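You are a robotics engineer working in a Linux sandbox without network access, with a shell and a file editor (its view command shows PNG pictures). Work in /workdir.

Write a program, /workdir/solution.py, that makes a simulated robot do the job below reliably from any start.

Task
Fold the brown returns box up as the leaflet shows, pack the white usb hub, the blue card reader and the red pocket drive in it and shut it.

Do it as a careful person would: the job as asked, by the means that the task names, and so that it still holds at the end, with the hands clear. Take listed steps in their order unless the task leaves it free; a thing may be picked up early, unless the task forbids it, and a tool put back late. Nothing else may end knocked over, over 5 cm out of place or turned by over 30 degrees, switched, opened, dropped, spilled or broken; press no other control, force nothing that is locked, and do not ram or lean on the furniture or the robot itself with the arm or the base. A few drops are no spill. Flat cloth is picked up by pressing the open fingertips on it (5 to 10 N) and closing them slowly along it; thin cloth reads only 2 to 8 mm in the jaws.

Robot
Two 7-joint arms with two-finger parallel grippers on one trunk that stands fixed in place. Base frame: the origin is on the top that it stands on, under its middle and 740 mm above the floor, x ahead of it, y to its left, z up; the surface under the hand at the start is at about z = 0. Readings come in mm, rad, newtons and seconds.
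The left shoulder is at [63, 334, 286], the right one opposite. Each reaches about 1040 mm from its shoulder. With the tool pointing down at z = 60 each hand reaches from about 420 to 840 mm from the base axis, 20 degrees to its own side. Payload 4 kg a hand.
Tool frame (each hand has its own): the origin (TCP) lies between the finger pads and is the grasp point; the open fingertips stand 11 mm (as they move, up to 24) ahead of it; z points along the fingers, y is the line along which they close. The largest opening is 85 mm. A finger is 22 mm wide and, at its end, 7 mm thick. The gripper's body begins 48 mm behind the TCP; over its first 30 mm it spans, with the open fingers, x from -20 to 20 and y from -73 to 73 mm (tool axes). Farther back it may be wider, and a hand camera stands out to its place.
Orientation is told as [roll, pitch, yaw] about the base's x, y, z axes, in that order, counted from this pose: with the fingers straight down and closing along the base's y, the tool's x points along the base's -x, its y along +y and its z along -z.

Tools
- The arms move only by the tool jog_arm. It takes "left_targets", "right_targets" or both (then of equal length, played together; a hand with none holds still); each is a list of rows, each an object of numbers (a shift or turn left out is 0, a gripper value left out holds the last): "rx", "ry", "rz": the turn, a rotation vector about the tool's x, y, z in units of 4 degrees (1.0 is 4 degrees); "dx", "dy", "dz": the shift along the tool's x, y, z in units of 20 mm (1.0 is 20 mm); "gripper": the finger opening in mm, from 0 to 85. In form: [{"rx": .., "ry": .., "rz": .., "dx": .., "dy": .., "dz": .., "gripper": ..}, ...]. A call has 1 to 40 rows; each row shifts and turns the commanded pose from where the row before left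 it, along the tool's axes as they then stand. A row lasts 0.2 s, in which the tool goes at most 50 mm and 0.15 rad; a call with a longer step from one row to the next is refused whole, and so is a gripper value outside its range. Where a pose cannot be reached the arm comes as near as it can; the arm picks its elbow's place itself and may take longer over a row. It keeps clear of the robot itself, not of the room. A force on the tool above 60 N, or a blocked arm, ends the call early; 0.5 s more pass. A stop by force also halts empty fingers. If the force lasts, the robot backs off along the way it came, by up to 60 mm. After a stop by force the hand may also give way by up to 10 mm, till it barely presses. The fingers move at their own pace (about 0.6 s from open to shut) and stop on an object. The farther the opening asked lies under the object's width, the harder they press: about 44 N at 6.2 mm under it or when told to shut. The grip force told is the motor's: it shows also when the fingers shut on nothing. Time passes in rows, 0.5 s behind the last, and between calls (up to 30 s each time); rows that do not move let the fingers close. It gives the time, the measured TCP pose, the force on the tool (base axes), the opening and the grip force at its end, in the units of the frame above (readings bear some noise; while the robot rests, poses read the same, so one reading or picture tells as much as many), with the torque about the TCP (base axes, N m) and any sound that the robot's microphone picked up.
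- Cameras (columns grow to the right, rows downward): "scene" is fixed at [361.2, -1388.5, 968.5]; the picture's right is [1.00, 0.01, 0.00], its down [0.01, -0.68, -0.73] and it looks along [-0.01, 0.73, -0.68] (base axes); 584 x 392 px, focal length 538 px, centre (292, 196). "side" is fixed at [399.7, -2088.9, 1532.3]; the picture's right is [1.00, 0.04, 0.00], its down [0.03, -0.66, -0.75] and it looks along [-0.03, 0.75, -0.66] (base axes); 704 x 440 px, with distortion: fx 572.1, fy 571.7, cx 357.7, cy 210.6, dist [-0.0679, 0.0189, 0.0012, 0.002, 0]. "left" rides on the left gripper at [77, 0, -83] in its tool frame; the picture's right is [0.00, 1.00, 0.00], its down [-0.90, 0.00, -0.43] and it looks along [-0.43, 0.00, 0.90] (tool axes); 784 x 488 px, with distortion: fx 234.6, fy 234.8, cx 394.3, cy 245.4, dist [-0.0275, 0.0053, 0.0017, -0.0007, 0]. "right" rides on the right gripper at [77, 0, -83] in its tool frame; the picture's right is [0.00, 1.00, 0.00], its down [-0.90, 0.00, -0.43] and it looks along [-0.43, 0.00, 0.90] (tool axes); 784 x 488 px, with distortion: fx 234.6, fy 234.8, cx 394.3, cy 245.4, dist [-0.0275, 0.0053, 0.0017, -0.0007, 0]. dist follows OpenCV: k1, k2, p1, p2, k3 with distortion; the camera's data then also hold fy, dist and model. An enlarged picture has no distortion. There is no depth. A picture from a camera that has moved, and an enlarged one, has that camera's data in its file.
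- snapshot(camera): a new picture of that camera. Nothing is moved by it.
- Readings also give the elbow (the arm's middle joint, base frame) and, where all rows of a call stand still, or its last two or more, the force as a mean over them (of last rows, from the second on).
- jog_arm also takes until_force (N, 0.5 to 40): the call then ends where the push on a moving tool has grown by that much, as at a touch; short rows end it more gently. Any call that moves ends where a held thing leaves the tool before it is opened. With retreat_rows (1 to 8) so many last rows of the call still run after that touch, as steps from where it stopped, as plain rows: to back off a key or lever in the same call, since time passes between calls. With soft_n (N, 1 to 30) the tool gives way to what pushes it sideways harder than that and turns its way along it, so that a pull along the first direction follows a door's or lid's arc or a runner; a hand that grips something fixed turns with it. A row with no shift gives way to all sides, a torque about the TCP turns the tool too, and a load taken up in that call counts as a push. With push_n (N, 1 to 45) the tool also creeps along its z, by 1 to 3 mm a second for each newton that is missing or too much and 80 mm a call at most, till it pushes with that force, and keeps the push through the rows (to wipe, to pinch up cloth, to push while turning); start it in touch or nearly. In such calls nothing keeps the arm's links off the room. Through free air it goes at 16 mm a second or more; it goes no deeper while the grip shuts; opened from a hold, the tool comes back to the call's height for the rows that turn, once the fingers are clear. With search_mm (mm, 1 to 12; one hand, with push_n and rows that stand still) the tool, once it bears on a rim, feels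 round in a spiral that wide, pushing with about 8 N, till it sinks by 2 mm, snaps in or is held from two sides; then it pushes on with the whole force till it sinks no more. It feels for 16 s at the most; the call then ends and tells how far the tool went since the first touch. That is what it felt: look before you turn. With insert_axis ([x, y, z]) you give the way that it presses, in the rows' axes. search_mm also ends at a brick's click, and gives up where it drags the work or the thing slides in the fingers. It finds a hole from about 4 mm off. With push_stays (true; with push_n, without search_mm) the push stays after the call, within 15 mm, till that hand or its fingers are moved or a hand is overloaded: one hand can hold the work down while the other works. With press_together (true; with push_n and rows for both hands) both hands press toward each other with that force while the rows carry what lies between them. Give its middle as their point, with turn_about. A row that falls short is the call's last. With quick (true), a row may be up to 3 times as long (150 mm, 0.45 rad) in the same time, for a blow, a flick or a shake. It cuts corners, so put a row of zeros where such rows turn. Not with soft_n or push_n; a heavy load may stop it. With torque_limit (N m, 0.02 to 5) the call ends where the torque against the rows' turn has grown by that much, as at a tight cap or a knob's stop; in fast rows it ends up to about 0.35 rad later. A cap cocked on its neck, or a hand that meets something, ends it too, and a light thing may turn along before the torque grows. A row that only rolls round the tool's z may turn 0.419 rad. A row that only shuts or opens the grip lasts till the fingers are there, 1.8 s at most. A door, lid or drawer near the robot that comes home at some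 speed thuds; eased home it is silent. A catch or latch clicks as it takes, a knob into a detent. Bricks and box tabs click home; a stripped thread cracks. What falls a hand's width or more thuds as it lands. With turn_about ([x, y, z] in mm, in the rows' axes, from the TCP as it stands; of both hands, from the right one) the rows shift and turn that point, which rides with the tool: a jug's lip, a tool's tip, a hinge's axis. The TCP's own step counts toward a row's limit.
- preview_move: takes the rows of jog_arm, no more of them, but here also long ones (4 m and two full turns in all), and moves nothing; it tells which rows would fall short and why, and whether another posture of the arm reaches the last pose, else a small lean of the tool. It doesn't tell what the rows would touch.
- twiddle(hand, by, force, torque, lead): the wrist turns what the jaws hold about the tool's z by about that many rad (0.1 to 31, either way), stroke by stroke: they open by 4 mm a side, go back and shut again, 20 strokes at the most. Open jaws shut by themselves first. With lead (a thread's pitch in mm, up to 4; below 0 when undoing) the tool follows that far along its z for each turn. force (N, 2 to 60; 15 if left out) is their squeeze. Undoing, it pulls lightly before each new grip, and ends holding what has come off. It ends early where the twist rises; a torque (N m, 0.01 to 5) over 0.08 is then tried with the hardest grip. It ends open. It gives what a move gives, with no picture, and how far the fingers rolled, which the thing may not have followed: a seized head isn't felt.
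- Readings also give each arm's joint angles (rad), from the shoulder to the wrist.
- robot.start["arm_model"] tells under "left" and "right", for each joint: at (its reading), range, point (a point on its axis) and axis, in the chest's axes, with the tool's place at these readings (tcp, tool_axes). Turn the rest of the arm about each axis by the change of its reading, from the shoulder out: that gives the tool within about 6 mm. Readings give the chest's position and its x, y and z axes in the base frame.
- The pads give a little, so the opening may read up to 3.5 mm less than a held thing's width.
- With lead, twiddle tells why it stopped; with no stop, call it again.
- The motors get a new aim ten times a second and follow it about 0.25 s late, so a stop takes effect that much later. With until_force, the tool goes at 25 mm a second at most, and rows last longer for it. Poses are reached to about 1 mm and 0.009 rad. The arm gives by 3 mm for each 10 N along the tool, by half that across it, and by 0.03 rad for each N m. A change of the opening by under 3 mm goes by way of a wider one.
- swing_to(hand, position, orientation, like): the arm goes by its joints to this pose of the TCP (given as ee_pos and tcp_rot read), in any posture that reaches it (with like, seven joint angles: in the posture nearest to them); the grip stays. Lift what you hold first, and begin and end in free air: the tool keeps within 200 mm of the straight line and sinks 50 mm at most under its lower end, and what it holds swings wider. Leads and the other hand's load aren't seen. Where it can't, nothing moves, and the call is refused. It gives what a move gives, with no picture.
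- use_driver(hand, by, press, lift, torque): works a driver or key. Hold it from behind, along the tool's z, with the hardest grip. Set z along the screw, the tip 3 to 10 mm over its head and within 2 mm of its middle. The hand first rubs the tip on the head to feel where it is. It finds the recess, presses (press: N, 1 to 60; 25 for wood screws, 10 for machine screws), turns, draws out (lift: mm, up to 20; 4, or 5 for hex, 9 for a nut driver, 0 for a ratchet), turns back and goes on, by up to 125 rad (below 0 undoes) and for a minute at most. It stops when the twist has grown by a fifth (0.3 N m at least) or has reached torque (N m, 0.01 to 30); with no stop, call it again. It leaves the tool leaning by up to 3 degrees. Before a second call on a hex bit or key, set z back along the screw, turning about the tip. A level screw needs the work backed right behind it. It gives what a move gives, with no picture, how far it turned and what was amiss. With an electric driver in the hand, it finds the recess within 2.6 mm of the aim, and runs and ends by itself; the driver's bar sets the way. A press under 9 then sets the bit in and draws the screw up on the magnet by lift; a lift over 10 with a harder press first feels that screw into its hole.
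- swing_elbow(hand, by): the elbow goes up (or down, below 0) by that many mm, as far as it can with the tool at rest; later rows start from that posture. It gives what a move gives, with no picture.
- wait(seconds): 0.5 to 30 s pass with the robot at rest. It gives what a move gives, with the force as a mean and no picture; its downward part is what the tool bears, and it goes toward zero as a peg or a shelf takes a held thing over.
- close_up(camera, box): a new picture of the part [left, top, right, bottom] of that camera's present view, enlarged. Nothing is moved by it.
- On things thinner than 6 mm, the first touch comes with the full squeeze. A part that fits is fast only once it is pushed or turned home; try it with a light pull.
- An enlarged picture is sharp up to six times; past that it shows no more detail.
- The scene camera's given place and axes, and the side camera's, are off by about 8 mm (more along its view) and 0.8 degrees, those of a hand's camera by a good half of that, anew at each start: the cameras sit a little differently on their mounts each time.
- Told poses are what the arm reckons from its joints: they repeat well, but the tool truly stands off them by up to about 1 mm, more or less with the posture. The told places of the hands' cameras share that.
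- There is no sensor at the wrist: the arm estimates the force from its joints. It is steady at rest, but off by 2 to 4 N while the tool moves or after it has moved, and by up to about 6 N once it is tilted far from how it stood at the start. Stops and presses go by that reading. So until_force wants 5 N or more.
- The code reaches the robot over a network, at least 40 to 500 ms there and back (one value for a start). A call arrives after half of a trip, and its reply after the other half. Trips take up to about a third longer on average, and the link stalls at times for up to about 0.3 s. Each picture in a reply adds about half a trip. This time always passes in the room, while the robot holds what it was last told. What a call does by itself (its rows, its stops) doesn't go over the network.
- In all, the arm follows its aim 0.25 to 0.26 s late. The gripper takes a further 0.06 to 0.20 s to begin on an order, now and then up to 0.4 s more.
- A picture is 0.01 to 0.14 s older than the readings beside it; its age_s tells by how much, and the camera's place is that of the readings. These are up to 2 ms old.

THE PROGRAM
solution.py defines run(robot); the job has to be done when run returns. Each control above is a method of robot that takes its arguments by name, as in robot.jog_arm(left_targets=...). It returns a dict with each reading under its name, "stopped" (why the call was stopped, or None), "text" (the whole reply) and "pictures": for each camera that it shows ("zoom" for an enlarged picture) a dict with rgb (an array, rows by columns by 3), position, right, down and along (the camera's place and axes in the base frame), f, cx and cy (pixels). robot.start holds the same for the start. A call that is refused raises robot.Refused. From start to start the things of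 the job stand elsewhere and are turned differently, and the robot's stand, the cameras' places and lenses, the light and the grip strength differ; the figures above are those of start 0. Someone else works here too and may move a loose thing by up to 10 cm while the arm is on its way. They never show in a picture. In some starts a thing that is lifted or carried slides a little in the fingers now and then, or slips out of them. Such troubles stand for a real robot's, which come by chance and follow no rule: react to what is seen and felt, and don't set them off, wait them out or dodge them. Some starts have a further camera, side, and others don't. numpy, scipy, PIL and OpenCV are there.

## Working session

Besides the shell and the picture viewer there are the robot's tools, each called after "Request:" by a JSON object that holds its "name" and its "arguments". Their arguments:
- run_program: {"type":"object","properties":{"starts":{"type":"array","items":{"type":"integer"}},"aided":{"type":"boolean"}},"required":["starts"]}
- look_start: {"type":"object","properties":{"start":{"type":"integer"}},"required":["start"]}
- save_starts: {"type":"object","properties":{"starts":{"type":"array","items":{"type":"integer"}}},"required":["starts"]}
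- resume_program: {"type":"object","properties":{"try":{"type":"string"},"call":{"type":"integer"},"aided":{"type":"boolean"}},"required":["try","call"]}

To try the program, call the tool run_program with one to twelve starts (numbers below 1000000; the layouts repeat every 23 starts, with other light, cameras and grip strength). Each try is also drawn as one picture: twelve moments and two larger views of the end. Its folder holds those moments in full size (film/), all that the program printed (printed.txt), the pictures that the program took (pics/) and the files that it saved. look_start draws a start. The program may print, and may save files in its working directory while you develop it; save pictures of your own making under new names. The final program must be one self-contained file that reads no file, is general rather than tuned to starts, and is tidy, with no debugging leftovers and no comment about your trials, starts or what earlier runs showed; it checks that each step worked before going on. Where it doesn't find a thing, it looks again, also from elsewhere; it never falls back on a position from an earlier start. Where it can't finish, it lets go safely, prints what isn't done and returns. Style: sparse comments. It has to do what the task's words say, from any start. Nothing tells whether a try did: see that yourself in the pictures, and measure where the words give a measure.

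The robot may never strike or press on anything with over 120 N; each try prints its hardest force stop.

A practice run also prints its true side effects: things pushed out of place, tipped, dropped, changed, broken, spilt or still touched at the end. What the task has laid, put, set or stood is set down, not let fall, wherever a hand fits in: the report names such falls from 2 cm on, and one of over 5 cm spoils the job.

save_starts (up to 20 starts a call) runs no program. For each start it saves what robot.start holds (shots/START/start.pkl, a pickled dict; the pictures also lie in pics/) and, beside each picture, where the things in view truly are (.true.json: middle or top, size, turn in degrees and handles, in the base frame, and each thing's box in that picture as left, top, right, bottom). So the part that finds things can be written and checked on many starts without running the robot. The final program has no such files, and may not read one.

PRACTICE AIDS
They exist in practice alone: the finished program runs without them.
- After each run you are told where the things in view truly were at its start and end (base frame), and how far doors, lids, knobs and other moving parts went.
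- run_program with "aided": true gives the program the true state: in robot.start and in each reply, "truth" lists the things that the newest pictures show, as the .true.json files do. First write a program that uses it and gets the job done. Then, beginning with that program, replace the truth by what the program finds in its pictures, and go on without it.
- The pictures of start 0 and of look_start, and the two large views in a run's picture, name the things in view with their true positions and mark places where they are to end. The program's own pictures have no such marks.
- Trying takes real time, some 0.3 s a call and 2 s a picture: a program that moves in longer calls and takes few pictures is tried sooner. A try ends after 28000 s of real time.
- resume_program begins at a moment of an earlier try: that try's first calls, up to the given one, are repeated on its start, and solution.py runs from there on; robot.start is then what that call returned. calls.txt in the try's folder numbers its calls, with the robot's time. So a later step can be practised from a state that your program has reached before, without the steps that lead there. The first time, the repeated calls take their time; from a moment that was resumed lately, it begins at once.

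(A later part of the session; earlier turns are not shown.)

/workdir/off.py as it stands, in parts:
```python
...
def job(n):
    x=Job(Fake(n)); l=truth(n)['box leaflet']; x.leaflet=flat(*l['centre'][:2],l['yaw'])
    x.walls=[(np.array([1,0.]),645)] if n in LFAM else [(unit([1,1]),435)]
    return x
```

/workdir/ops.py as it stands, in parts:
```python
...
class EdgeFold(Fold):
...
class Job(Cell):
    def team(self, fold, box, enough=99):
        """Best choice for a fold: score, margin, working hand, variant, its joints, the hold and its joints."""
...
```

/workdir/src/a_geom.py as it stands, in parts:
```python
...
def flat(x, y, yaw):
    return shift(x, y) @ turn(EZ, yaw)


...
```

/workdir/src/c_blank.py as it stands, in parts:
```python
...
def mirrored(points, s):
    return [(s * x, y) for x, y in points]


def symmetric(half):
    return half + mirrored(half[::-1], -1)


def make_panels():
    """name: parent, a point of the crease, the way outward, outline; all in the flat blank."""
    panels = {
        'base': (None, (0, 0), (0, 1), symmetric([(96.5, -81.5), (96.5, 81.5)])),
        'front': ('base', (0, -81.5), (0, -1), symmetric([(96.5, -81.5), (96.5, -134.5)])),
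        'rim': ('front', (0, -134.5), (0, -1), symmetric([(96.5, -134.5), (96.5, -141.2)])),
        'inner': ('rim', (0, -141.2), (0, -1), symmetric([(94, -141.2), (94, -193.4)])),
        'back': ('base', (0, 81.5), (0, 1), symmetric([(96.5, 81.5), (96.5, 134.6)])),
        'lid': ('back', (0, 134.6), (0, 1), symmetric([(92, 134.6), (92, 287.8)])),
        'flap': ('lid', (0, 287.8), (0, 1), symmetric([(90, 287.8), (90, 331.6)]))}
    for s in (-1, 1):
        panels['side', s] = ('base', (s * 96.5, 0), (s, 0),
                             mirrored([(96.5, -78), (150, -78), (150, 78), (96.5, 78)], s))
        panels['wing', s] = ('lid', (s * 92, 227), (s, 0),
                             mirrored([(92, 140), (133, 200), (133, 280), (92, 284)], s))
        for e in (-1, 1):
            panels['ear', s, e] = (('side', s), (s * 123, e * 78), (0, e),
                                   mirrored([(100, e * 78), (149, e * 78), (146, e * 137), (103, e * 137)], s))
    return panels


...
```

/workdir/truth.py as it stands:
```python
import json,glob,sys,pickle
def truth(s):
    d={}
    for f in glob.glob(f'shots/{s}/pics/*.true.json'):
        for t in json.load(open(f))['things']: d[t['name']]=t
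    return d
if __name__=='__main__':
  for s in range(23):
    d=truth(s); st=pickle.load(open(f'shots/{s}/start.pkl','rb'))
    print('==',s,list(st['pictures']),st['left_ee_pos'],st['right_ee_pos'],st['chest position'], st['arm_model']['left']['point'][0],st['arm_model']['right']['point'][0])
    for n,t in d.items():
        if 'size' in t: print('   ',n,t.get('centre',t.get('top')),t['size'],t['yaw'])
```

```bash
cd /workdir && cat ops.py
```

```text
def leaning(tilt, azimuth, spin=0):
    """Tool axes with the body leaning toward the azimuth; with no spin, the camera is on its upper side."""
    return turn(EZ, azimuth) @ turn(EY, tilt) @ rigid(TOOL_DOWN, (0, 0, 0)) @ turn(EZ, spin)


def touching(point, axes, toward, opening=0):
    """Pose in which the part of the fingertips that is farthest in the given direction lies at the point."""
    d = axes[:3, :3].T @ toward
    corner = np.where(np.abs(d[:2]) > .02, np.sign(d[:2]), 0) * (11, opening / 2 + 7)
    return shift(*point) @ axes @ shift(-corner[0], -corner[1], -tip(opening))


def raised(T, height):
    return shift(z=height) @ T


def hold_ways(points):
    ways, costs = [], []
    for point in points:
        for tilt, azimuth, spin in [(0, 0, s) for s in range(0, 360, 90)] + \
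                [(t, a, 0) for t in (15, 30, 45) for a in range(0, 360, 30)]:
            T = touching((*point, BOARD), leaning(tilt, azimuth, spin), -EZ)
            ways.append([raised(T, 45) @ shift(z=-55), T])
            costs.append(tilt / 3)
    return ways, costs


def crease_frame(name, along):
    """On the crease of the flat panel: x outward, z up."""
    _, point, out, _ = PANELS[name]
    place = np.where(out, point, along)
    return shift(*place, BOARD / 2) @ turn(EZ, np.degrees(np.arctan2(out[1], out[0])))


class Scoop:
    """Poses, in a crease's frame, that raise a flat panel: one finger lifts its edge by friction, the other gets
    under it and pushes it round."""
    OPENING, LIFT = 40, 9.

    def __init__(self, length, spin, first, lean=15):
        self.length, self.spin, self.first, self.lean = length, spin, first, lean
        self.half = self.OPENING / 2 + 3.5
        self.lifted = np.degrees(self.LIFT / length)

    def pose(self, angle, radius, finger, depth, yaw=0., roll=0., lean=0.):
        point = apply(turn(-EY, angle), (radius, 0, -BOARD / 2)) + EY * finger * self.first * self.half
        return shift(*point) @ turn(EY, lean) @ turn(EX, roll * self.first) @ turn(EZ, yaw * self.first) @ \
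            shift(11, -finger * self.first * self.half, tip(self.OPENING) - depth) @ leaning(0, 0, self.spin)

    def at_edge(self, inset):
        return self.pose(0, self.length - inset, 1, 0, 5)

    def lift(self, inset):
        roll = np.degrees((self.LIFT - 1.5) / (2 * self.half))
        way = [self.pose(self.lifted * t, self.length - inset, 1, 0, 5, roll * max(0, t * 1.2 - .2)) for t in (.17, .6, 1)]
        way.append(self.pose(self.lifted, self.length - inset, 1, 0, 0, roll))
        way.append(self.pose(self.lifted, self.length - inset, -1, self.LIFT - 1.5, -4, roll))
        return way

    def push(self, angle, inset=0.):
        t = np.clip((angle - self.lifted) / 25, 0, 1)
        roll = np.degrees((self.LIFT - 1.5) / (2 * self.half)) * (1 - t)
        depth = np.interp(angle, (45, 70), (self.LIFT - 1.5, 13))
        inset = inset * np.interp(angle, (25, 55), (1, 0))
        if angle + self.lean >= 90:
            return self.pose(angle, self.length - depth, -1, 0, 0, 0, self.lean)
        return self.pose(angle, self.length - inset, -1, depth, -4 * (1 - t), roll, self.lean * t)

    def angle(self, T):
        """How far the panel is round while the hand pushes it in this pose."""
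        x, _, z = min((apply(T, (c, 0, tip(self.OPENING))) for c in (-11, 11)), key=lambda p: p[0])
        return np.degrees(np.arctan2(z, x) + BOARD / 2 / np.hypot(x, z))

    def outline(self, last):
        way = [self.at_edge(-8), self.lift(0)[-1]] + [self.push(a) for a in (40, (40 + last) / 2, last)]
        return [raised(way[0], 120)] + way + [raised(way[-1], 90)]


class Fold:
    """A step that one hand does while the other holds the blank down; its poses are in the box's frame."""
    costs, force, panels = 0., 30, ()

    def prepare(self, variants, hold_points, folds):
        self.variants, self.folds = variants, dict(folds)
        self.ways = np.array([self.outline(v) for v in variants])
        holds, self.hold_costs = hold_ways(hold_points)
        self.holds = np.array(holds)


class EdgeFold(Fold):
    opening = Scoop.OPENING

    def __init__(self, name, length, alongs, last, hold_points, folds, lean=15):
        self.name, self.last = name, last
        self.prepare([(crease_frame(name, a), Scoop(length, spin, first, lean))
                      for a in alongs for spin in (0, 180) for first in (1, -1)], hold_points, folds)

    def outline(self, variant):
        frame, scoop = variant
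        return [frame @ T for T in scoop.outline(self.last)]


def side_fold(s, folds):
    return EdgeFold(('side', s), 53.5, (20, -10), 145, [(-s * 30, 30), (-s * 30, 60), (-s * 30, -30)], folds)


class EarFold(Fold):
    opening, force, costs = 30, 18, (0, 4, 4)

    def __init__(self, s, e, folds):
        self.name = ('ear', s, e)
        folds = {**folds, ('side', s): min(folds['side', s], 88)}
        self.prepare([(spin, slant) for spin in (1, -1) for slant in (0, 15, -15)],
                     [(-s * 40, -e * 30), (0, 108), (0, 170), (0, 240), (0, -108), (0, -165)], folds)

    def way(self, variant, angles):
        (spin, slant), (_, s, e) = variant, self.name
        grip = turn(EZ, slant, (s * 131, e * 122, 0)) @ tool((s * (131 + tip(3)), e * 122, BOARD / 2), -s * EX, spin * EY)
        return [panel_frame(self.name, {**self.folds, self.name: a}) @ grip for a in angles]

    def outline(self, variant):
        way = self.way(variant, (self.folds.get(self.name, 0), 30, 70, 105, 145, 90))
        return [way[0] @ shift(z=-80)] + way + [way[-1] @ shift(z=-80)]


class FrontRaise(Fold):
    opening = Scoop.OPENING
    top = shift(0, 3) @ crease_frame('inner', 0)

    def __init__(self, folds):
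        self.prepare([Scoop(55.2, spin, first, 5) for spin in (0, 180) for first in (1, -1)],
                     [(0, 20), (0, 0), (0, 35)], folds)

    def raising(self, scoop, wall):
        P = self.top[:3, 3]
        return shift(*apply(crease_turn('front', wall), P) - P) @ self.top @ scoop.push(wall + 45)

    def outline(self, scoop):
        way = [self.top @ T for T in scoop.outline(45)[:4]] + [self.raising(scoop, a) for a in (45, 85, 20)]
        return way + [raised(way[-1], 70)]


class FrontRoll(Fold):
    opening = 0

    def __init__(self, folds):
        self.prepare([0, 180], [(0, 108), (0, 150), (0, 200), (0, 250)], folds)

    def rolling(self, spin, roll, front=90):
        rim = min(.8 * roll, 90)
        wall = panel_frame('inner', {'front': front, 'rim': rim, 'inner': roll - rim})
        axes = turn(-EX, np.interp(roll, (90, 160), (-5, 12))) @ leaning(0, -90, spin)
        gap = 11 * abs(axes[:3, 0] @ wall[:3, 2])
        P = apply(wall, (0, -141.2 - np.interp(roll, (45, 90, 180), (34, 39, 44)), -gap))
        return shift(*P) @ axes @ shift(z=-tip(self.opening))

    def outline(self, spin):
        way = [shift(0, -45) @ self.rolling(spin, 15, 30), self.rolling(spin, 15, 30)] + [self.rolling(spin, roll) for roll in (45, 90, 135, 180)]
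        return [raised(way[0], 70)] + way + [shift(0, 15, 100) @ way[-1]]


class FrontPinch(Fold):
    opening = 85
    # the outer fingertip's y and z, the opening, the lean
    RAISE = [(-140, 36, 85, 30), (-115, 36, 85, 30), (-98, 45, 85, 30), (-82, 48, 85, 35)]
    CLOSE = [(-82, 48, w, 35) for w in (74, 63, 52, 40)]
    DOWN = [(-82, 42, 40, 18), (-82, 38, 40, 0), (-82, 29, 35, 0), (-82, 20, 29, 0), (-82, 9, 26, 0)]
    SHUT = [(-82.5, 8, w, 0) for w in (0,)]

    def __init__(self, folds):
        self.prepare([0, 180], [(0, 150), (0, 200), (0, 250)], folds)

    def astride(self, spin, y, z, opening, lean):
        width = max(opening, 9)
        return shift(0, y, z) @ turn(EX, lean) @ shift(0, width / 2, tip(width)) @ leaning(0, 0, spin)

    def outline(self, spin):
        way = [self.astride(spin, *step) for step in (self.RAISE[0], self.RAISE[-1], self.DOWN[1], self.SHUT[-1])]
        return [raised(way[0], 80)] + way + [raised(way[-1], 110)]


class Job(Cell):
    def team(self, fold, box, enough=99):
        """Best choice for a fold: score, margin, working hand, variant, its joints, the hold and its joints."""
        best = (-99, -99)
        for hand in HANDS:
            Q, margin = self.rate(hand, box @ fold.ways, fold.opening, fold.panels, box, fold.folds)
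            if margin.max() <= 0:
                continue
            H, hold_margin = self.rate(other(hand), box @ fold.holds, 0, PANELS, box, fold.folds)
            price, hold_price = np.resize(fold.costs, len(Q)), np.resize(fold.hold_costs, len(H))
            some = np.argsort(price - margin)[:6]
            for j in np.argsort(hold_price - hold_margin)[:60]:
                if hold_margin[j] <= 0 or min(hold_margin[j], margin.max()) - hold_price[j] <= best[0] or best[0] > enough:
                    continue
                gap = np.minimum(self.mutual(hand, Q[some], fold.opening, H[j, -1], 0).min(1),
                                 self.mutual(hand, Q[some][:, [0, -1]], fold.opening, H[j, 0], 0).min(1)) - 8
                least = np.minimum(np.minimum(margin[some], gap), hold_margin[j])
                k = np.argmax(least - price[some])
                score = least[k] - price[some[k]] - hold_price[j]
                if score > best[0] and least[k] > 0:
                    best = (score, least[k], hand, some[k] % len(fold.ways), Q[some[k]], fold.holds[j % len(fold.holds)], H[j])
        return best

    def touch(self, hand, T, beyond=6):
        """Comes down onto what lies under the pose; tells how much higher than expected it is."""
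        self.move(hand, [raised(T, 25), raised(T, 5)])
        if not self.move(hand, [raised(T, -beyond)], pace=(1.5, .1), until_force=5):
            raise Failed('nothing felt under the %s hand' % hand)
        return self.pose(hand)[2, 3] - T[2, 3]

    def press(self, hand, force, stays=True):
        down = self.aim[hand][:3, :3].T @ -EZ
        return self.move(hand, [self.aim[hand]] * 8, push_n=force, push_stays=stays, insert_axis=down.tolist())

    def drag(self, hand, goal, points=((0, -30, 3), (40, 0, 3))):
        ways = []
        for P in points:
            for s in range(0, 360, 90):
                g = touching(P, leaning(0, 0, s), -EZ, 85)
                ways.append([raised(self.box @ g, 110), self.box @ g, *[b @ g for b in between(self.box, goal, 4)], raised(goal @ g, 150)])
        w = ways[self.begin(hand, ways, 85)]
        self.grip(hand, 85)
        self.touch(hand, w[1])
        self.press(hand, 12, False)
        self.move(hand, w[2:-1], pace=(10, .05), push_n=12)
        self.move(hand, w[-1:])

    def set_team(self, fold):
        best = self.team(fold, self.box)
        if best[1] <= 0:
            raise Failed('the hands cannot get at the blank')
        _, margin, hand, i, Q, hold, H = best
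        print('team %.0f' % margin, hand, i, 'hold', hold[1][:3, 3], hold[1][:3, 2] * 10)
        self.grip(hand, fold.opening)
        self.grip(other(hand), 0)
        self.travel_both({hand: (self.box @ fold.ways[i, 0], Q[0]), other(hand): (self.box @ hold[0], H[0])})
        self.touch(other(hand), self.box @ hold[1])
        self.hold(other(hand), fold.force)
        self.look(hand)
        return hand, fold.variants[i]

    def hold(self, hand, force):
        T = self.aim[hand]
        z = T[:3, 2]
        force = min(force, 20 / (.3 + .8 * (1 - z[2] ** 2)) * .85)
        give = force * .8 * -z[2] * z * (1, 1, 0)
        self.move(hand, [shift(*(-give * .8 - EZ * force * .8 * (.3 + .8 * (1 - z[2] ** 2)))) @ T], pace=(3, .1))
        while self.press(hand, force):
            self.hand(hand, 'blocked')
            force -= 5
            if force < 12:
                raise Failed('the %s hand cannot hold the blank down' % hand)
        self.hand(hand, 'held')

    def scoop(self, hand, frame, scoop, last, preload=6):
        frame = raised(frame, self.touch(hand, frame @ scoop.at_edge(-8)))
        inset = preload + 1
        self.move(hand, [raised(frame @ scoop.at_edge(i), z) for i, z in ((-8, -.3), (0, -.5), (inset, -2))], pace=(3, .1))
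        for _ in range(5):
            lag = frame[:3, 0] @ (self.pose(hand)[:3, 3] - self.aim[hand][:3, 3])
            if lag > preload:
                break
            inset += preload + 1.5 - lag
            self.move(hand, [raised(frame @ scoop.at_edge(inset), -2)], pace=(2, .1))
        frame = frame @ shift(lag - inset)
        self.move(hand, [frame @ T for T in scoop.lift(lag)], pace=(2, .03))
        angles = np.linspace(scoop.lifted, last, int(last / 5))[1:]
        self.move(hand, [frame @ scoop.push(a, lag) for a in angles], pace=(6, .05)); self.hand(hand, last)
        return frame

    def leave(self, hand, height=45):
        T = raised(self.pose(hand), height)
        self.move(hand, [T, T @ shift(z=-55)])

    def look(self, hand, tag=''):
        self.tell(tag, hand)
        self.box = self.true_box()
        self.folds.update(self.true_folds())

    def fold_edge(self, fold, rest, preload=6):
        h, (frame, sc) = self.set_team(fold)
        held = self.pose(other(h))[:3, 3]
        F = self.scoop(h, self.box @ frame, sc, min(fold.last, 135), preload)
        a = min(fold.last, 135)
        while True:
            G = shift(*(self.pose(other(h))[:2, 3] - held[:2])) @ self.box @ frame
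            G[2, 3] = F[2, 3]
            now = sc.angle(inv(G) @ self.pose(h)); print('angle %.1f' % now, a); self.hand(h); self.look(h)
            if now > fold.last - 2 or a > 175:
                break
            a += min(1.3 * (fold.last - now), 14)
            self.move(h, [F @ sc.push(a)], pace=(2, .05))
        self.wait(10); self.look(h)
        self.move(h, [F @ sc.push(b) for b in np.linspace(a, rest - 10, 6)], pace=(8, .1))
        self.leave(h); self.look(h, 'edge'); self.leave(other(h))

    def fold_ear(self, s, e):
        fold = EarFold(s, e, self.folds)
        h, v = self.set_team(fold)
        W = lambda a: [self.box @ T for T in fold.way(v, a)]
        a0 = self.folds[fold.name]
        self.move(h, [W([a0])[0] @ shift(z=-40), W([a0])[0]], pace=(15, .1))
        print('grip', self.grip(h, 0))
        self.move(h, W(np.linspace(a0, 145, 30)), pace=(15, .1))
        self.wait(6)
        self.move(h, W(range(140, 84, -5)), pace=(15, .1))
        self.grip(h, 25)
        self.move(h, [self.aim[h] @ shift(z=-80)]); self.look(h, 'ear'); self.leave(other(h))

    def raise_front(self):
        fold = FrontRaise(self.folds)
        h, sc = self.set_team(fold)
        self.scoop(h, self.box @ fold.top, sc, 45); self.look(h, 'cracked')
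        B = self.box
        self.move(h, [B @ fold.raising(sc, a) for a in range(5, 86, 5)], pace=(7, .1)); self.hand(h); self.look(h, 'up')
        self.move(h, [B @ fold.raising(sc, a) for a in range(80, 19, -10)], pace=(12, .1))
        self.leave(h); self.look(h, 'rest'); self.leave(other(h))

    def pinch_front(self):
        fold = FrontPinch(self.folds)
        h, sp = self.set_team(fold)
        B = self.box
        for steps, pace in (fold.RAISE[:1], 20), (fold.RAISE, 6), (fold.CLOSE, 5), *[([a], 4) for a in fold.DOWN + fold.SHUT]:
            if self.move(h, [B @ fold.astride(sp, *a) for a in steps], [a[2] for a in steps], pace=(pace, .06)):
                self.move(h, [B @ fold.astride(sp, *steps[-1])], pace=(pace, .06))
            self.hand(h); self.look(h, steps[-1])
        self.wait(2); self.hand(h); self.look(h)
        self.grip(h, self.opening(h) + 18); self.look(h, 'open')
        self.leave(h); self.look(h, 'free'); self.leave(other(h))

    def roll_front(self):
        fold = FrontRoll(self.folds)
        h, sc = self.set_team(fold)
        B = self.box
        self.move(h, [B @ T for T in fold.outline(sc)[1:3]])
        self.move(h, [B @ fold.rolling(sc, r, f) for r, f in zip(np.linspace(15, 45, 8), np.linspace(30, 90, 8))], pace=(7, .1)); self.hand(h); self.look(h, 'up')
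        for last in (75, 105, 135, 165, 180):
            self.move(h, [B @ fold.rolling(sc, a) for a in range(last - 25, last + 1, 5) if last < 180 or a > 165], pace=(5, .1)); self.hand(h); self.look(h, last)
        for k in range(6):
            self.move(h, [shift(*B[:3, 1] * -3) @ self.aim[h]], pace=(2, .1)); self.hand(h); self.look(h, k)
            if self.force(h) @ B[:3, 1] > 20:
                break
        self.move(h, [B @ shift(0, 15) @ fold.rolling(sc, 180)]); self.look(h, 'off')
        self.leave(h); self.look(h, 'free'); self.leave(other(h))


def wall_folds():
    folds, steps = {}, []
    for s in (1, -1):
        steps.append(side_fold(s, folds))
        folds.update({('side', s): 90, ('ear', s, 1): -20, ('ear', s, -1): -20})
    for e in (-1, 1):
        for s in (1, -1):
            steps.append(EarFold(s, e, folds))
            folds['ear', s, e] = 85
    steps.append(FrontRaise(folds))
    steps.append(FrontRoll({**folds, 'front': 50, 'rim': 20}))
    return steps
```

```bash
cd /workdir && cat src/b_arm.py src/d_cell.py dev.py e1.py off.py
```

```text
def hand_spheres(opening):
    """Rows of x, y, z, radius in the tool frame."""
    half, ahead = opening / 2, tip(opening)
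    balls = [(0, 0, -70, 30), (0, 0, -110, 43), (0, 0, -150, 45), (0, 0, -195, 47), (0, 0, -240, 47),
             (85, 0, -97, 22), (55, 0, -108, 14), (-45, 0, -105, 30), (56, -24, -168, 26), (56, 24, -168, 26)]
    for s in (-1, 1):
        balls += [(0, s * (half + 4), ahead - 13, 12), (0, s * (half + 12), ahead - 40, 19),
                  (0, s * (34 + .22 * opening), -48, 23)]
    return np.array(balls, float)


class Arm:
    LINKS = [(1, 3, t, 50) for t in (0, .17, .34, .5, .67, .84, 1)] + \
            [(3, 5, t, 47) for t in (.2, .4, .6, .8, 1)] + [(0, 1, t, 48) for t in (-1.1, -.6, 0, .5)]

    def __init__(self, model, chest):
        self.at = np.array(model['at'])
        self.low, self.high = np.array(model['range']).T
        self.points = np.array(model['point'] + [model['tcp']]) + chest
        self.axes = unit(model['axis'])
        self.tool_axes = Rot.from_matrix(np.array(model['tool_axes']).T).as_matrix()
        self.skew = np.array([np.cross(np.eye(3), a) for a in self.axes])
        self.skew2 = self.skew @ self.skew
        self.base = self.points[0] * (1, 1, 0)

    def forward(self, q):
        d = (q - self.at)[..., None, None]
        E = np.eye(3) + np.sin(d) * self.skew + (1 - np.cos(d)) * self.skew2
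        P, A, R = np.empty((len(q), 8, 3)), np.empty((len(q), 7, 3)), np.eye(3)
        P[:, 0] = self.points[0]
        for i in range(7):
            A[:, i] = R @ self.axes[i]
            R = R @ E[:, i]
            P[:, i + 1] = P[:, i] + R @ (self.points[i + 1] - self.points[i])
        return P, A, R @ self.tool_axes

    def inverse(self, q, T, steps):
        """Least joint motion to the poses T, as the arm's own control does it; the last joint is left free."""
        q, miss, live = q.copy(), np.zeros(len(q)), np.arange(len(q))
        low, high = np.append(self.low[:6] + .08, -99), np.append(self.high[:6] - .08, 99)
        for _ in range(steps):
            P, A, R = self.forward(q[live])
            e = np.hstack([(T[live, :3, 3] - P[:, 7]) / 300,
                           Rot.from_matrix(T[live, :3, :3] @ R.transpose(0, 2, 1)).as_rotvec()])
            miss[live] = np.linalg.norm(e, axis=1)
            go = miss[live] > 3e-3
            live, P, A, e = live[go], P[go], A[go], e[go]
            if not len(live):
                break
            e /= np.maximum(1, miss[live] / .6)[:, None]
            J = np.concatenate([np.cross(A, P[:, 7:] - P[:, :7]) / 300, A], 2)
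            dq = J @ np.linalg.solve(J.transpose(0, 2, 1) @ J + 2e-3 * np.eye(6), e[..., None])
            q[live] = np.clip(q[live] + dq[..., 0], low, high)
        return q, miss

    def seed(self, T, swivel):
        wrist = T[:, :3, 3] - 310 * T[:, :3, 2] - self.base
        sense = self.axes[0, 2]
        q = np.tile([0, .6, 0, 1.4, 0, 1.1, 0], (len(T), 1))
        q[:, 0] = sense * (np.arctan2(wrist[:, 1], wrist[:, 0]) + swivel * .7)
        q[:, 2], q[:, 4] = -sense * swivel, sense * swivel * .5
        for _ in range(2):
            _, A, R = self.forward(q)
            x, want = R[:, :, 0], T[:, :3, 0]
            q[:, 6] += np.arctan2(np.sum(np.cross(x, want) * A[:, 6], 1), np.sum(x * want, 1))
        return q

    def follow(self, paths, swivel=0., start=None):
        """Joint angles along paths (n, steps, 4, 4), and the room that each leaves to the joints' ends."""
        q = self.seed(paths[:, 0], swivel) if start is None else np.tile(start, (len(paths), 1))
        Q, alive = np.zeros(paths.shape[:2] + (7,)), np.ones(len(paths), bool)
        for i in range(paths.shape[1]):
            if alive.any():
                q[alive], miss = self.inverse(q[alive], paths[alive, i], 8 if i else 25)
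                alive[alive] = miss < .01
            Q[:, i] = q
        if start is None:
            Q[..., 6] -= np.round((Q[..., 6].max(1) + Q[..., 6].min(1)) / (4 * np.pi))[:, None] * 2 * np.pi
        room = np.minimum(Q - self.low - (0, 0, 0, .25, 0, 0, 0), self.high - Q).min((1, 2))
        return Q, np.where(alive, room, -9)

    def spheres(self, q, opening):
        """Centres (..., k, 3) and radii (k) of the balls that stand for the hand and the arm."""
        P, _, R = self.forward(q.reshape(-1, 7))
        balls = hand_spheres(opening)
        hand = P[:, 7:] + balls[:, :3] @ R.transpose(0, 2, 1)
        links = np.stack([P[:, a] + t * (P[:, b] - P[:, a]) for a, b, t, _ in self.LINKS], 1)
        centres = np.concatenate([hand, links], 1)
        return centres.reshape(q.shape[:-1] + (-1, 3)), np.append(balls[:, 3], [l[3] for l in self.LINKS])


MAST = [((0, 0, 0), (0, 0, 50), 52), ((-100, 0, 85), (50, 0, 85), 42), ((0, 0, 100), (-130, 0, 700), 30),
        ((-110, -30, 730), (-110, 30, 730), 65)]


def leaflet_distance(P, frame):
    x, y, z = np.moveaxis(apply(inv(frame), P), -1, 0)
    across = np.stack([y, z], -1)
    side = np.minimum(segment_distance(across, (-97, 0), (60, 265)), segment_distance(across, (97, 0), (60, 265)))
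    side = np.where((y < 97) & (z < (y + 97) * 1.69), 0, side)
    return np.hypot(np.maximum(np.abs(x) - 210, 0), side)


class Cell:
    """The robot, with what is known of the room around it."""

    def __init__(self, robot):
        self.robot = robot
        self.state = dict(robot.start)
        self.arms = {h: Arm(robot.start['arm_model'][h], robot.start['chest position']) for h in HANDS}
        self.aim = {h: self.pose(h) for h in HANDS}
        self.leaflet = None
        self.walls = []
        self.items = {}
        self.box, self.folds = None, {}

    def note(self, reply):
        self.state.update(reply)
        return reply

    def pose(self, hand):
        R = Rot.from_euler('xyz', self.state[hand + '_tcp_rot']).as_matrix() @ TOOL_DOWN
        return rigid(R, self.state[hand + '_ee_pos'])

    def joints(self, hand):
        return np.array(self.state[hand + '_joint angles'])

    def force(self, hand):
        return np.array(self.state[hand + '_ft_force'])

    def opening(self, hand):
        return self.state[hand + '_opening']

    def rows(self, hand, way, opening, pace):
        rows, last = [], self.aim[hand]
        for i, T in enumerate(way):
            first = len(rows)
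            length, angle = apart(last, T)
            for step in between(last, T, max(1, int(np.ceil(max(length / pace[0], angle / pace[1]))))):
                d = inv(last) @ step
                values = [*d[:3, 3] / 20, *np.degrees(Rot.from_matrix(d[:3, :3]).as_rotvec()) / 4]
                rows.append(dict(zip(('dx', 'dy', 'dz', 'rx', 'ry', 'rz'), map(float, values))))
                last = step
            if opening is not None:
                rows[first]['gripper'] = float(np.resize(opening, len(way))[i])
        return rows

    def move(self, hand, way, opening=None, pace=(30, .12), **options):
        """Takes the hand through the poses; tells why it stopped early, if it did."""
        rows = self.rows(hand, way, opening, pace)
        for i in range(0, len(rows), 40):
            reply = self.note(self.robot.jog_arm(**{hand + '_targets': rows[i:i + 40]}, **options))
            stopped = reply['stopped'] or ('out of reach' if 'out of reach' in reply['text'] else None)
            if stopped:
                break
        self.aim[hand] = self.pose(hand) if stopped or 'push_n' in options else way[-1]
        return stopped

    def grip(self, hand, opening):
        self.move(hand, [self.aim[hand]], opening)
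        return self.opening(hand)

    def wait(self, seconds):
        self.note(self.robot.wait(seconds=float(seconds)))

    def swing(self, hand, T, q):
        turned = Rot.from_matrix(T[:3, :3] @ TOOL_DOWN).as_euler('xyz')
        reply = self.note(self.robot.swing_to(hand=hand, position=T[:3, 3].tolist(), orientation=turned.tolist(),
                                              like=q.tolist()))
        self.aim[hand] = self.pose(hand) if reply['stopped'] else T
        return reply['stopped']

    def clearance(self, hand, Q, opening, panels=(), box=None, folds=None, fingers=False):
        """Least gap between the arm at the joint angles Q (..., 7) and the room."""
        C, r = self.arms[hand].spheres(Q, opening)
        C, r = C[..., :-4, :], r[:-4]
        own = self.arms[hand].base
        gaps = [(segment_distance(C, a, b) - r - size).min(-1) for a, b, size in MAST]
        gaps.append((segment_distance(C[..., :16, :], own, own + 290 * EZ) - r[:16] - 60).min(-1))
        gaps += [(offset - C[..., :2] @ normal - r).min(-1) for normal, offset in self.walls]
        if self.leaflet is not None:
            gaps.append((leaflet_distance(C, self.leaflet) - r).min(-1))
        near, slack = (np.arange(len(r)) < 16, -10) if fingers else ((r > 20) & (np.arange(len(r)) < 16), 15)
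        gaps.append((C[..., 2] - r)[..., near | (r > 20)].min(-1) + slack - 15 * fingers)
        for name in panels:
            frame = (self.box if box is None else box) @ panel_frame(name, self.folds if folds is None else folds)
            gaps.append((panel_distance(C[..., near, :], frame, name) - r[near]).min(-1) + slack)
        return np.min(gaps, 0)

    def mutual(self, hand, Q, opening, other_q, other_opening):
        C, r = self.arms[hand].spheres(Q, opening)
        D, s = self.arms[other(hand)].spheres(other_q, other_opening)
        far = np.sum(C * C, -1)[..., None] + np.sum(D * D, -1) - 2 * C @ D.T
        return (np.sqrt(np.maximum(far, 0)) - r[:, None] - s).min((-1, -2))

    def rate(self, hand, ways, opening, panels=(), box=None, folds=None, swivels=(0, -.6, .6)):
        """Best posture for each way: its joint angles and its margin in mm."""
        paths = np.concatenate([ways] * len(swivels))
        Q, room = self.arms[hand].follow(paths, np.repeat(swivels, len(ways)))
        margin = np.minimum(room * 150, 40)
        good = margin > 0
        if good.any():
            margin[good] = np.minimum(margin[good], self.clearance(hand, Q[good], opening, panels, box, folds).min(1))
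        return Q, margin - np.repeat(np.abs(swivels), len(ways)) * 3

    def can_swing(self, hand, a, b):
        """Whether the way by the joints from a to b is free, or at least nowhere tighter than at its ends."""
        length = np.abs(b - a)[:6].max() + np.abs(b - a)[6] / 4
        t = np.linspace(0, 1, 4 + int(length / .07))
        Q, opening = a + (b - a) * t[:, None], self.opening(hand)
        tcp = self.arms[hand].forward(Q)[0][:, 7]
        if tcp[:, 2].min() < min(tcp[0, 2], tcp[-1, 2]) - 35 or segment_distance(tcp, tcp[0], tcp[-1] + 1e-3).max() > 150:
            return False
        gap = self.free_space(hand, Q)
        return bool((gap > np.minimum(SAFE, np.minimum(gap[0] + 40 * length * t, gap[-1] + 40 * length * (1 - t))) - 3).all())

    def free_space(self, hand, Q):
        opening = self.opening(hand)
        return np.minimum(self.clearance(hand, Q, opening, PANELS if self.box is not None else (), fingers=True),
                          self.mutual(hand, Q, opening, self.joints(other(hand)), self.opening(other(hand))) - 8)

    def route(self, hand, a, b):
        """Postures between a and b, from two trees that grow toward each other."""
        if self.can_swing(hand, a, b):
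            return []
        arm, rng = self.arms[hand], np.random.default_rng(1)
        trees = [[[a]], [[b]]]
        for i in range(900):
            mine, theirs = trees[i % 2], trees[1 - i % 2]
            branch = mine[rng.integers(len(mine)) * (rng.random() < .7)]
            q = branch[-1] + ((b, a)[i % 2] - branch[-1]) * rng.uniform(0, .7, 7) * rng.integers(2)
            q = q + rng.normal(0, rng.uniform(0, .1 + i / 2500), 7)
            P, _, R = arm.forward(q[None])
            Q, room = arm.follow(rigid(R[0], P[0, 7] + EZ * rng.uniform(0, 200))[None, None], start=q)
            q = Q[0, 0]
            if room[0] < .08 or self.free_space(hand, Q[0])[0] < SAFE + 10 or not self.can_swing(hand, branch[-1], q):
                continue
            mine.append(branch + [q])
            for rest in sorted(theirs, key=lambda r: np.abs(r[-1] - q).max() + len(r) / 3)[:3]:
                if self.can_swing(hand, q, rest[-1]):
                    way = (mine[-1] + rest[::-1])[::-1 if i % 2 else 1]
                    for k in range(len(way) - 2, 0, -1):
                        if self.can_swing(hand, way[k - 1], way[k + 1]):
                            del way[k]
                    return way[1:-1]
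        raise Failed('no free way for the %s hand' % hand)

    def travel(self, hand, T, q):
        """Goes to the pose T in the posture q by a free way."""
        legs = []
        for via in self.route(hand, self.joints(hand), q):
            P, _, R = self.arms[hand].forward(via[None])
            legs.append((rigid(R[0], P[0, 7]), via))
        for pose, posture in legs + [(T, q)]:
            if self.swing(hand, pose, posture):
                raise Failed('the %s arm was stopped on its way' % hand)

    def in_the_way(self, hand, q):
        return 18 - self.mutual(hand, q, self.opening(hand), self.joints(other(hand)), self.opening(other(hand)))

    def make_way(self, hand, others, opening):
        """Takes the hand to a near place that is well clear of the other arm's postures."""
        here = self.pose(hand)
        back = unit((self.arms[hand].base - here[:3, 3]) * (1, 1, 0))
        ways = [[shift(*apply(turn(EZ, a), back * r), ) @ shift(z=z) @ here]
                for a in range(0, 360, 30) for r in (80, 160, 260, 380) for z in (20, 120, 220)]
        Q, room = self.arms[hand].follow(np.array([between(here, w[0], 4) for w in ways]), start=self.joints(hand))
        Q = Q[:, -1]
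        gap = np.minimum(self.free_space(hand, Q), room * 200)
        for q in others:
            gap = np.minimum(gap, self.mutual(hand, Q, self.opening(hand), q, opening) - 30)
        best = np.argmax(np.minimum(gap, 50) - 8 * np.abs(Q - self.joints(hand)).max(1))
        if gap[best] < 15:
            raise Failed('the %s hand cannot make way' % hand)
        self.travel(hand, ways[best][0], Q[best])

    def travel_both(self, goals):
        first = min(HANDS, key=lambda h: self.in_the_way(h, goals[h][1]))
        if self.in_the_way(first, goals[first][1]) > 0:
            self.make_way(other(first), [goals[first][1]], self.opening(first))
        for hand in first, other(first):
            self.travel(hand, *goals[hand])

    def begin(self, hand, ways, opening, panels=(), costs=0.):
        """Picks the best of the ways and goes to its beginning; gives its number."""
        Q, margin = self.rate(hand, ways, opening, panels)
        for i in np.nonzero(margin > 0)[0]:
            gap = self.mutual(hand, Q[i], opening, self.joints(other(hand)), self.opening(other(hand))).min()
            margin[i] = min(margin[i], gap - 8)
        effort = np.abs(Q[:, 0] - self.joints(hand)).max(1)
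        best = np.argmax(np.where(margin > 3, margin - 2 * effort - np.resize(costs, len(Q)), -1e3))
        if margin[best] <= 3:
            raise Failed('the %s hand cannot get there' % hand)
        self.travel(hand, ways[best % len(ways)][0], Q[best, 0])
        return best % len(ways)


SAFE = 25


def other(hand):
    return HANDS[hand == 'left']


np.set_printoptions(precision=1,suppress=True,linewidth=200)
KEY={'front wall':'front','wall top':'rim','inner wall':'inner','back wall':'back','lid':'lid','lid flap':'flap'}
for _s,_n in((1,'right'),(-1,'left')):
    KEY[_n+' side']=('side',_s);KEY[_n+' lid wing']=('wing',_s);KEY[_n+' front ear']=('ear',_s,-1);KEY[_n+' back ear']=('ear',_s,1)
def short(k): return k if isinstance(k,str) else k[0]+''.join('-+'[a>0] for a in k[1:])
class Dev:
    truth=None; told={}
    def note(s,rep):
        super().note(rep); s.eat(rep)
        ex=[l for l in rep.get('text','').split('\n') if l and not l.startswith(('left_','right_','left joints','right joints','time','chest','stopped','truth','The picture','picture'))]
        if 'as much as was asked' in (rep.get('stopped') or ''): return rep
        if rep.get('stopped') or ex and ('pictures' not in rep or 'click' in rep['text'] or 'sound' in rep['text']): print('  #%d'%(s.robot._n-1),(rep.get('stopped') or '')[:90],' '.join(ex)[:260])
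        return rep
    def eat(s,rep):
        if s.truth is None: s.truth={}
        t=rep.get('truth')
        if t:
            for a in (t['things'] if isinstance(t,dict) else t): s.truth[a['name'].replace('brown returns box ','')]=a
    def true_box(s):
        b=s.truth['brown returns box']; return flat(*b['centre'][:2],b['yaw'])
    def true_folds(s): return {KEY.get(k,k):v['now'] for k,v in s.truth.items() if 'now' in v}
    def setup(s):
        s.eat(s.robot.start)
        l=s.truth.get('box leaflet')
        if l: s.leaflet=flat(*l['centre'][:2],l['yaw'])
    def tell(s,tag='',cam=None):
        if cam: s.note(s.robot.snapshot(camera=cam))
        b=s.truth['brown returns box']
        print('#%d t%.0f'%(s.robot._n-1,s.state['time']),tag,*(['box',b['centre'],b['yaw'],b['tilt'],' '.join('%s=%.0f'%(short(k),v) for k,v in s.true_folds().items() if abs(v-s.told.get(k,0))>1.5)] if cam else []))
        if cam: s.told={**s.told,**{k:v for k,v in s.true_folds().items() if abs(v-s.told.get(k,0))>1.5}}
    def hand(s,h,tag=''):
        I=inv(s.box); T=I@s.pose(h); tp=apply(T,(0,0,tip(s.opening(h))))
        print('#%d t%.0f'%(s.robot._n-1,s.state['time']),tag,h[0],'tip',tp,'lag',apply(I,s.pose(h)[:3,3])-apply(I,s.aim[h][:3,3]),'F',I[:3,:3]@s.force(h),'op',s.opening(h))
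    def zoom(s,cam,P,w):
        c=s.robot.start['pictures'].get(cam) or s.cams[cam]; d=apply(s.box,P)-c['position']; z=d@c['along']
        u=c['f']*(d@c['right'])/z+c['cx']; v=c['f']*(d@c['down'])/z+c['cy']; r=w*c['f']/z
        s.note(s.robot.close_up(camera=cam,box=[int(max(0,u-r*1.49)),int(max(0,v-r)),int(u+r*1.49),int(v+r)]))
class X(Dev,Job): pass
def run(robot):
    x=X(robot); x.leaflet=flat(420,-53,-55); h='right'; x.walls=[(unit([1,1]),435)]
    x.look(h); f=FrontPinch({}); B=x.box
    def go(steps,pace=(4,.03)):
        if x.move(h,[B@f.astride(0,*a) for a in steps],[a[2] for a in steps],pace=pace): x.move(h,[B@f.astride(0,*steps[-1])],pace=pace)
        x.hand(h); x.look(h,steps[-1])
    go([(-85,13,28,-7)])
    go([(-85,13,20,-5),(-84,13,14,-2),(-83,13,0,0),(-83,13,0,3)])
    for k in range(2): x.wait(1); x.hand(h); x.look(h)
    go([(-83,13,0,0)])
    x.grip(h,30); x.look(h,'open'); x.wait(3); x.look(h)
    x.leave(h); x.look(h,'free'); x.leave(other(h))
import glob,pickle,time,sys
exec(''.join(open(f).read() for f in sorted(glob.glob('/workdir/src/*.py'))+['/workdir/dev.py','/workdir/ops.py']))
from truth import truth
class Fake:
    def __init__(s,n): s.start=pickle.load(open(f'/workdir/shots/{n}/start.pkl','rb'))
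LFAM=(1,4,5,8,9,10,14,16,21)
def uv(u,v): return (u+v)/2**.5,(v-u)/2**.5
def job(n):
    x=Job(Fake(n)); l=truth(n)['box leaflet']; x.leaflet=flat(*l['centre'][:2],l['yaw'])
    x.walls=[(np.array([1,0.]),645)] if n in LFAM else [(unit([1,1]),435)]
    return x
```

```bash
cd /workdir && ls runs | tail -5; ls runs/047_start22 runs/047_start22/film; tail -15 runs/047_start22/calls.txt; tail -20 runs/047_start22/printed.txt
```

```text
044_start22
045_start22
046_start22
047_start22
048_start22
runs/047_start22:
calls.txt
film
film.png
pics
printed.txt
solution.py

runs/047_start22/film:
00_558s.png
01_558s.png
02_558s.png
03_589s.png
04_589s.png
05_589s.png
06_589s.png
07_589s.png
08_589s.png
09_611s.png
10_611s.png
11_611s.png
273 595.3 s snapshot
274 596.8 s jog_arm
275 597.1 s snapshot
276 598.5 s jog_arm
277 599.8 s jog_arm
278 600.0 s snapshot
279 601.6 s jog_arm
280 602.0 s snapshot
281 604.9 s wait
282 605.2 s snapshot
283 607.4 s jog_arm
284 607.6 s snapshot
285 609.5 s jog_arm
286 609.7 s snapshot
287 611.3 s jog_arm
#15 t589  r tip [ -0.5 -65.5  59. ] lag [-0.5  0.2 -0.5] F [-0.9  0.6  0.6] op 40.8
#16 t589 (-82, 48, 40, 35) box [440.0, -507.0, 2.0] 35.0 1 
#17 t591  r tip [ -0.5 -63.4  47.9] lag [-0.5 -0.4 -0.4] F [-0.1 -4.3  0.7] op 40.8
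#18 t591 (-82, 42, 40, 18) box [440.0, -507.0, 2.0] 35.0 0 rim=61
#19 t593  r tip [ -0.3 -62.8  39. ] lag [-0.3 -0.8  0.9] F [ 0.5 -4.2  2.7] op 40.8
#20 t593 (-82, 38, 40, 0) box [440.0, -508.0, 2.0] 35.0 0 inner=42 rim=76
#21 t595  r tip [  0.5 -64.8  31.8] lag [-0.1 -1.   2.7] F [-0.1 -3.6  6.1] op 35.6
#22 t595 (-82, 29, 35, 0) box [440.0, -508.0, 2.0] 35.0 0 inner=47 rim=84
#23 t597  r tip [  1.1 -68.3  23.3] lag [ 0.5 -1.5  3.3] F [-1.4 -4.3  6.3] op 29.1
#24 t597 (-82, 20, 29, 0) box [440.0, -508.0, 2.0] 35.0 0 inner=51 rim=95
  #25 stopped in row 3 (right hand): the held thing left the tool; the commanded pose is now the stops so far: 1, the hardest at 60 N
#26 t600  r tip [  1.2 -69.7  11.3] lag [ 0.7 -1.5  2.3] F [ 0.7 -0.4  5.5] op 26.8
#27 t600 (-82, 9, 26, 0) box [440.0, -508.0, 2.0] 35.0 0 inner=60 rim=97
#28 t602  r tip [  1.5 -74.4  11.3] lag [0.9 2.2 3.2] F [-0.   7.5 10.3] op 18.7
#29 t602 (-82.5, 8, 0, 0) box [441.0, -508.0, 2.0] 35.0 0 inner=89 rim=80
#30 t605  r tip [  0.4 -74.9  11.4] lag [0.7 1.4 3.3] F [-0.5  4.4  9.1] op 17.2
#31 t605  box [441.0, -508.0, 2.0] 35.0 0 inner=94 rim=76
#33 t607 open box [441.0, -509.0, 2.0] 35.0 1 inner=100 lid=2 rim=80
#35 t610 free box [441.0, -509.0, 2.0] 35.0 1 back=-3
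  #36  heard: click, click stops so far: 1, the hardest at 60 N
```

```bash
cd /workdir && python3 - <<'EOF'
import re
s=open('src/c_blank.py').read()
s=s.replace("mirrored([(92, 140), (133, 200), (133, 280), (92, 284)], s))","mirrored([(92, 141), (100, 143), (110, 150), (119, 160), (128, 175), (137, 192), (137, 266),\n                                       (92, 283)], s))")
s=s.replace("symmetric([(90, 287.8), (90, 331.6)])","symmetric([(87, 287.8), (76, 331.6)])")
open('src/c_blank.py','w').write(s)
s=open('ops.py').read()
s=s.replace('''class EarFold(Fold):''','''def wing_fold(s, folds):
    return EdgeFold(('wing', s), 45, (229,), 153, [(-s * 40, 220), (-s * 30, 160), (-s * 30, 270), (-s * 60, 220)], folds)


def flap_fold(folds, last=110):
    return EdgeFold('flap', 43.8, (0, 30, -30), last, [(0, 200), (0, 170), (40, 190), (-40, 190)], folds)


class EarFold(Fold):''')
open('ops.py','w').write(s)
EOF
cat > t.py <<'EOF'
from off import *
x=job(22)
tray={('side',1):90,('side',-1):90,'front':90,'rim':85,'inner':95,**{('ear',s,e):87 for s in(1,-1) for e in (1,-1)}}
F=[wing_fold(1,tray),wing_fold(-1,{**tray,('wing',1):90}),flap_fold({**tray,('wing',1):90,('wing',-1):90},165)]
for P in [(441,-508,35),(443,-495,47),(500,-560,35),(520,-520,47),(480,-600,20),(560,-450,70),(400,-600,0),(520,-560,60)]:
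    t=time.time(); print(P,[(lambda b:(round(b[0]),round(b[1]),b[2][0] if len(b)>2 else ''))(x.team(f,flat(*P))) for f in F],round(time.time()-t,1))
EOF
python3 t.py
```

```text
(441, -508, 35) [(-99, -99, ''), (-99, -99, ''), (0, 10, 'l')] 0.1
(443, -495, 47) [(9, 14, 'l'), (-99, -99, ''), (11, 21, 'l')] 0.3
(500, -560, 35) [(-99, -99, ''), (-99, -99, ''), (-99, -99, '')] 0.1
(520, -520, 47) [(-99, -99, ''), (-99, -99, ''), (9, 9, 'l')] 0.1
(480, -600, 20) [(18, 23, 'r'), (-99, -99, ''), (-99, -99, '')] 0.2
(560, -450, 70) [(-99, -99, ''), (23, 28, 'r'), (6, 6, 'l')] 0.2
(400, -600, 0) [(35, 40, 'r'), (-99, -99, ''), (10, 10, 'l')] 0.2
(520, -560, 60) [(5, 20, 'r'), (16, 21, 'r'), (-99, -99, '')] 0.2
```

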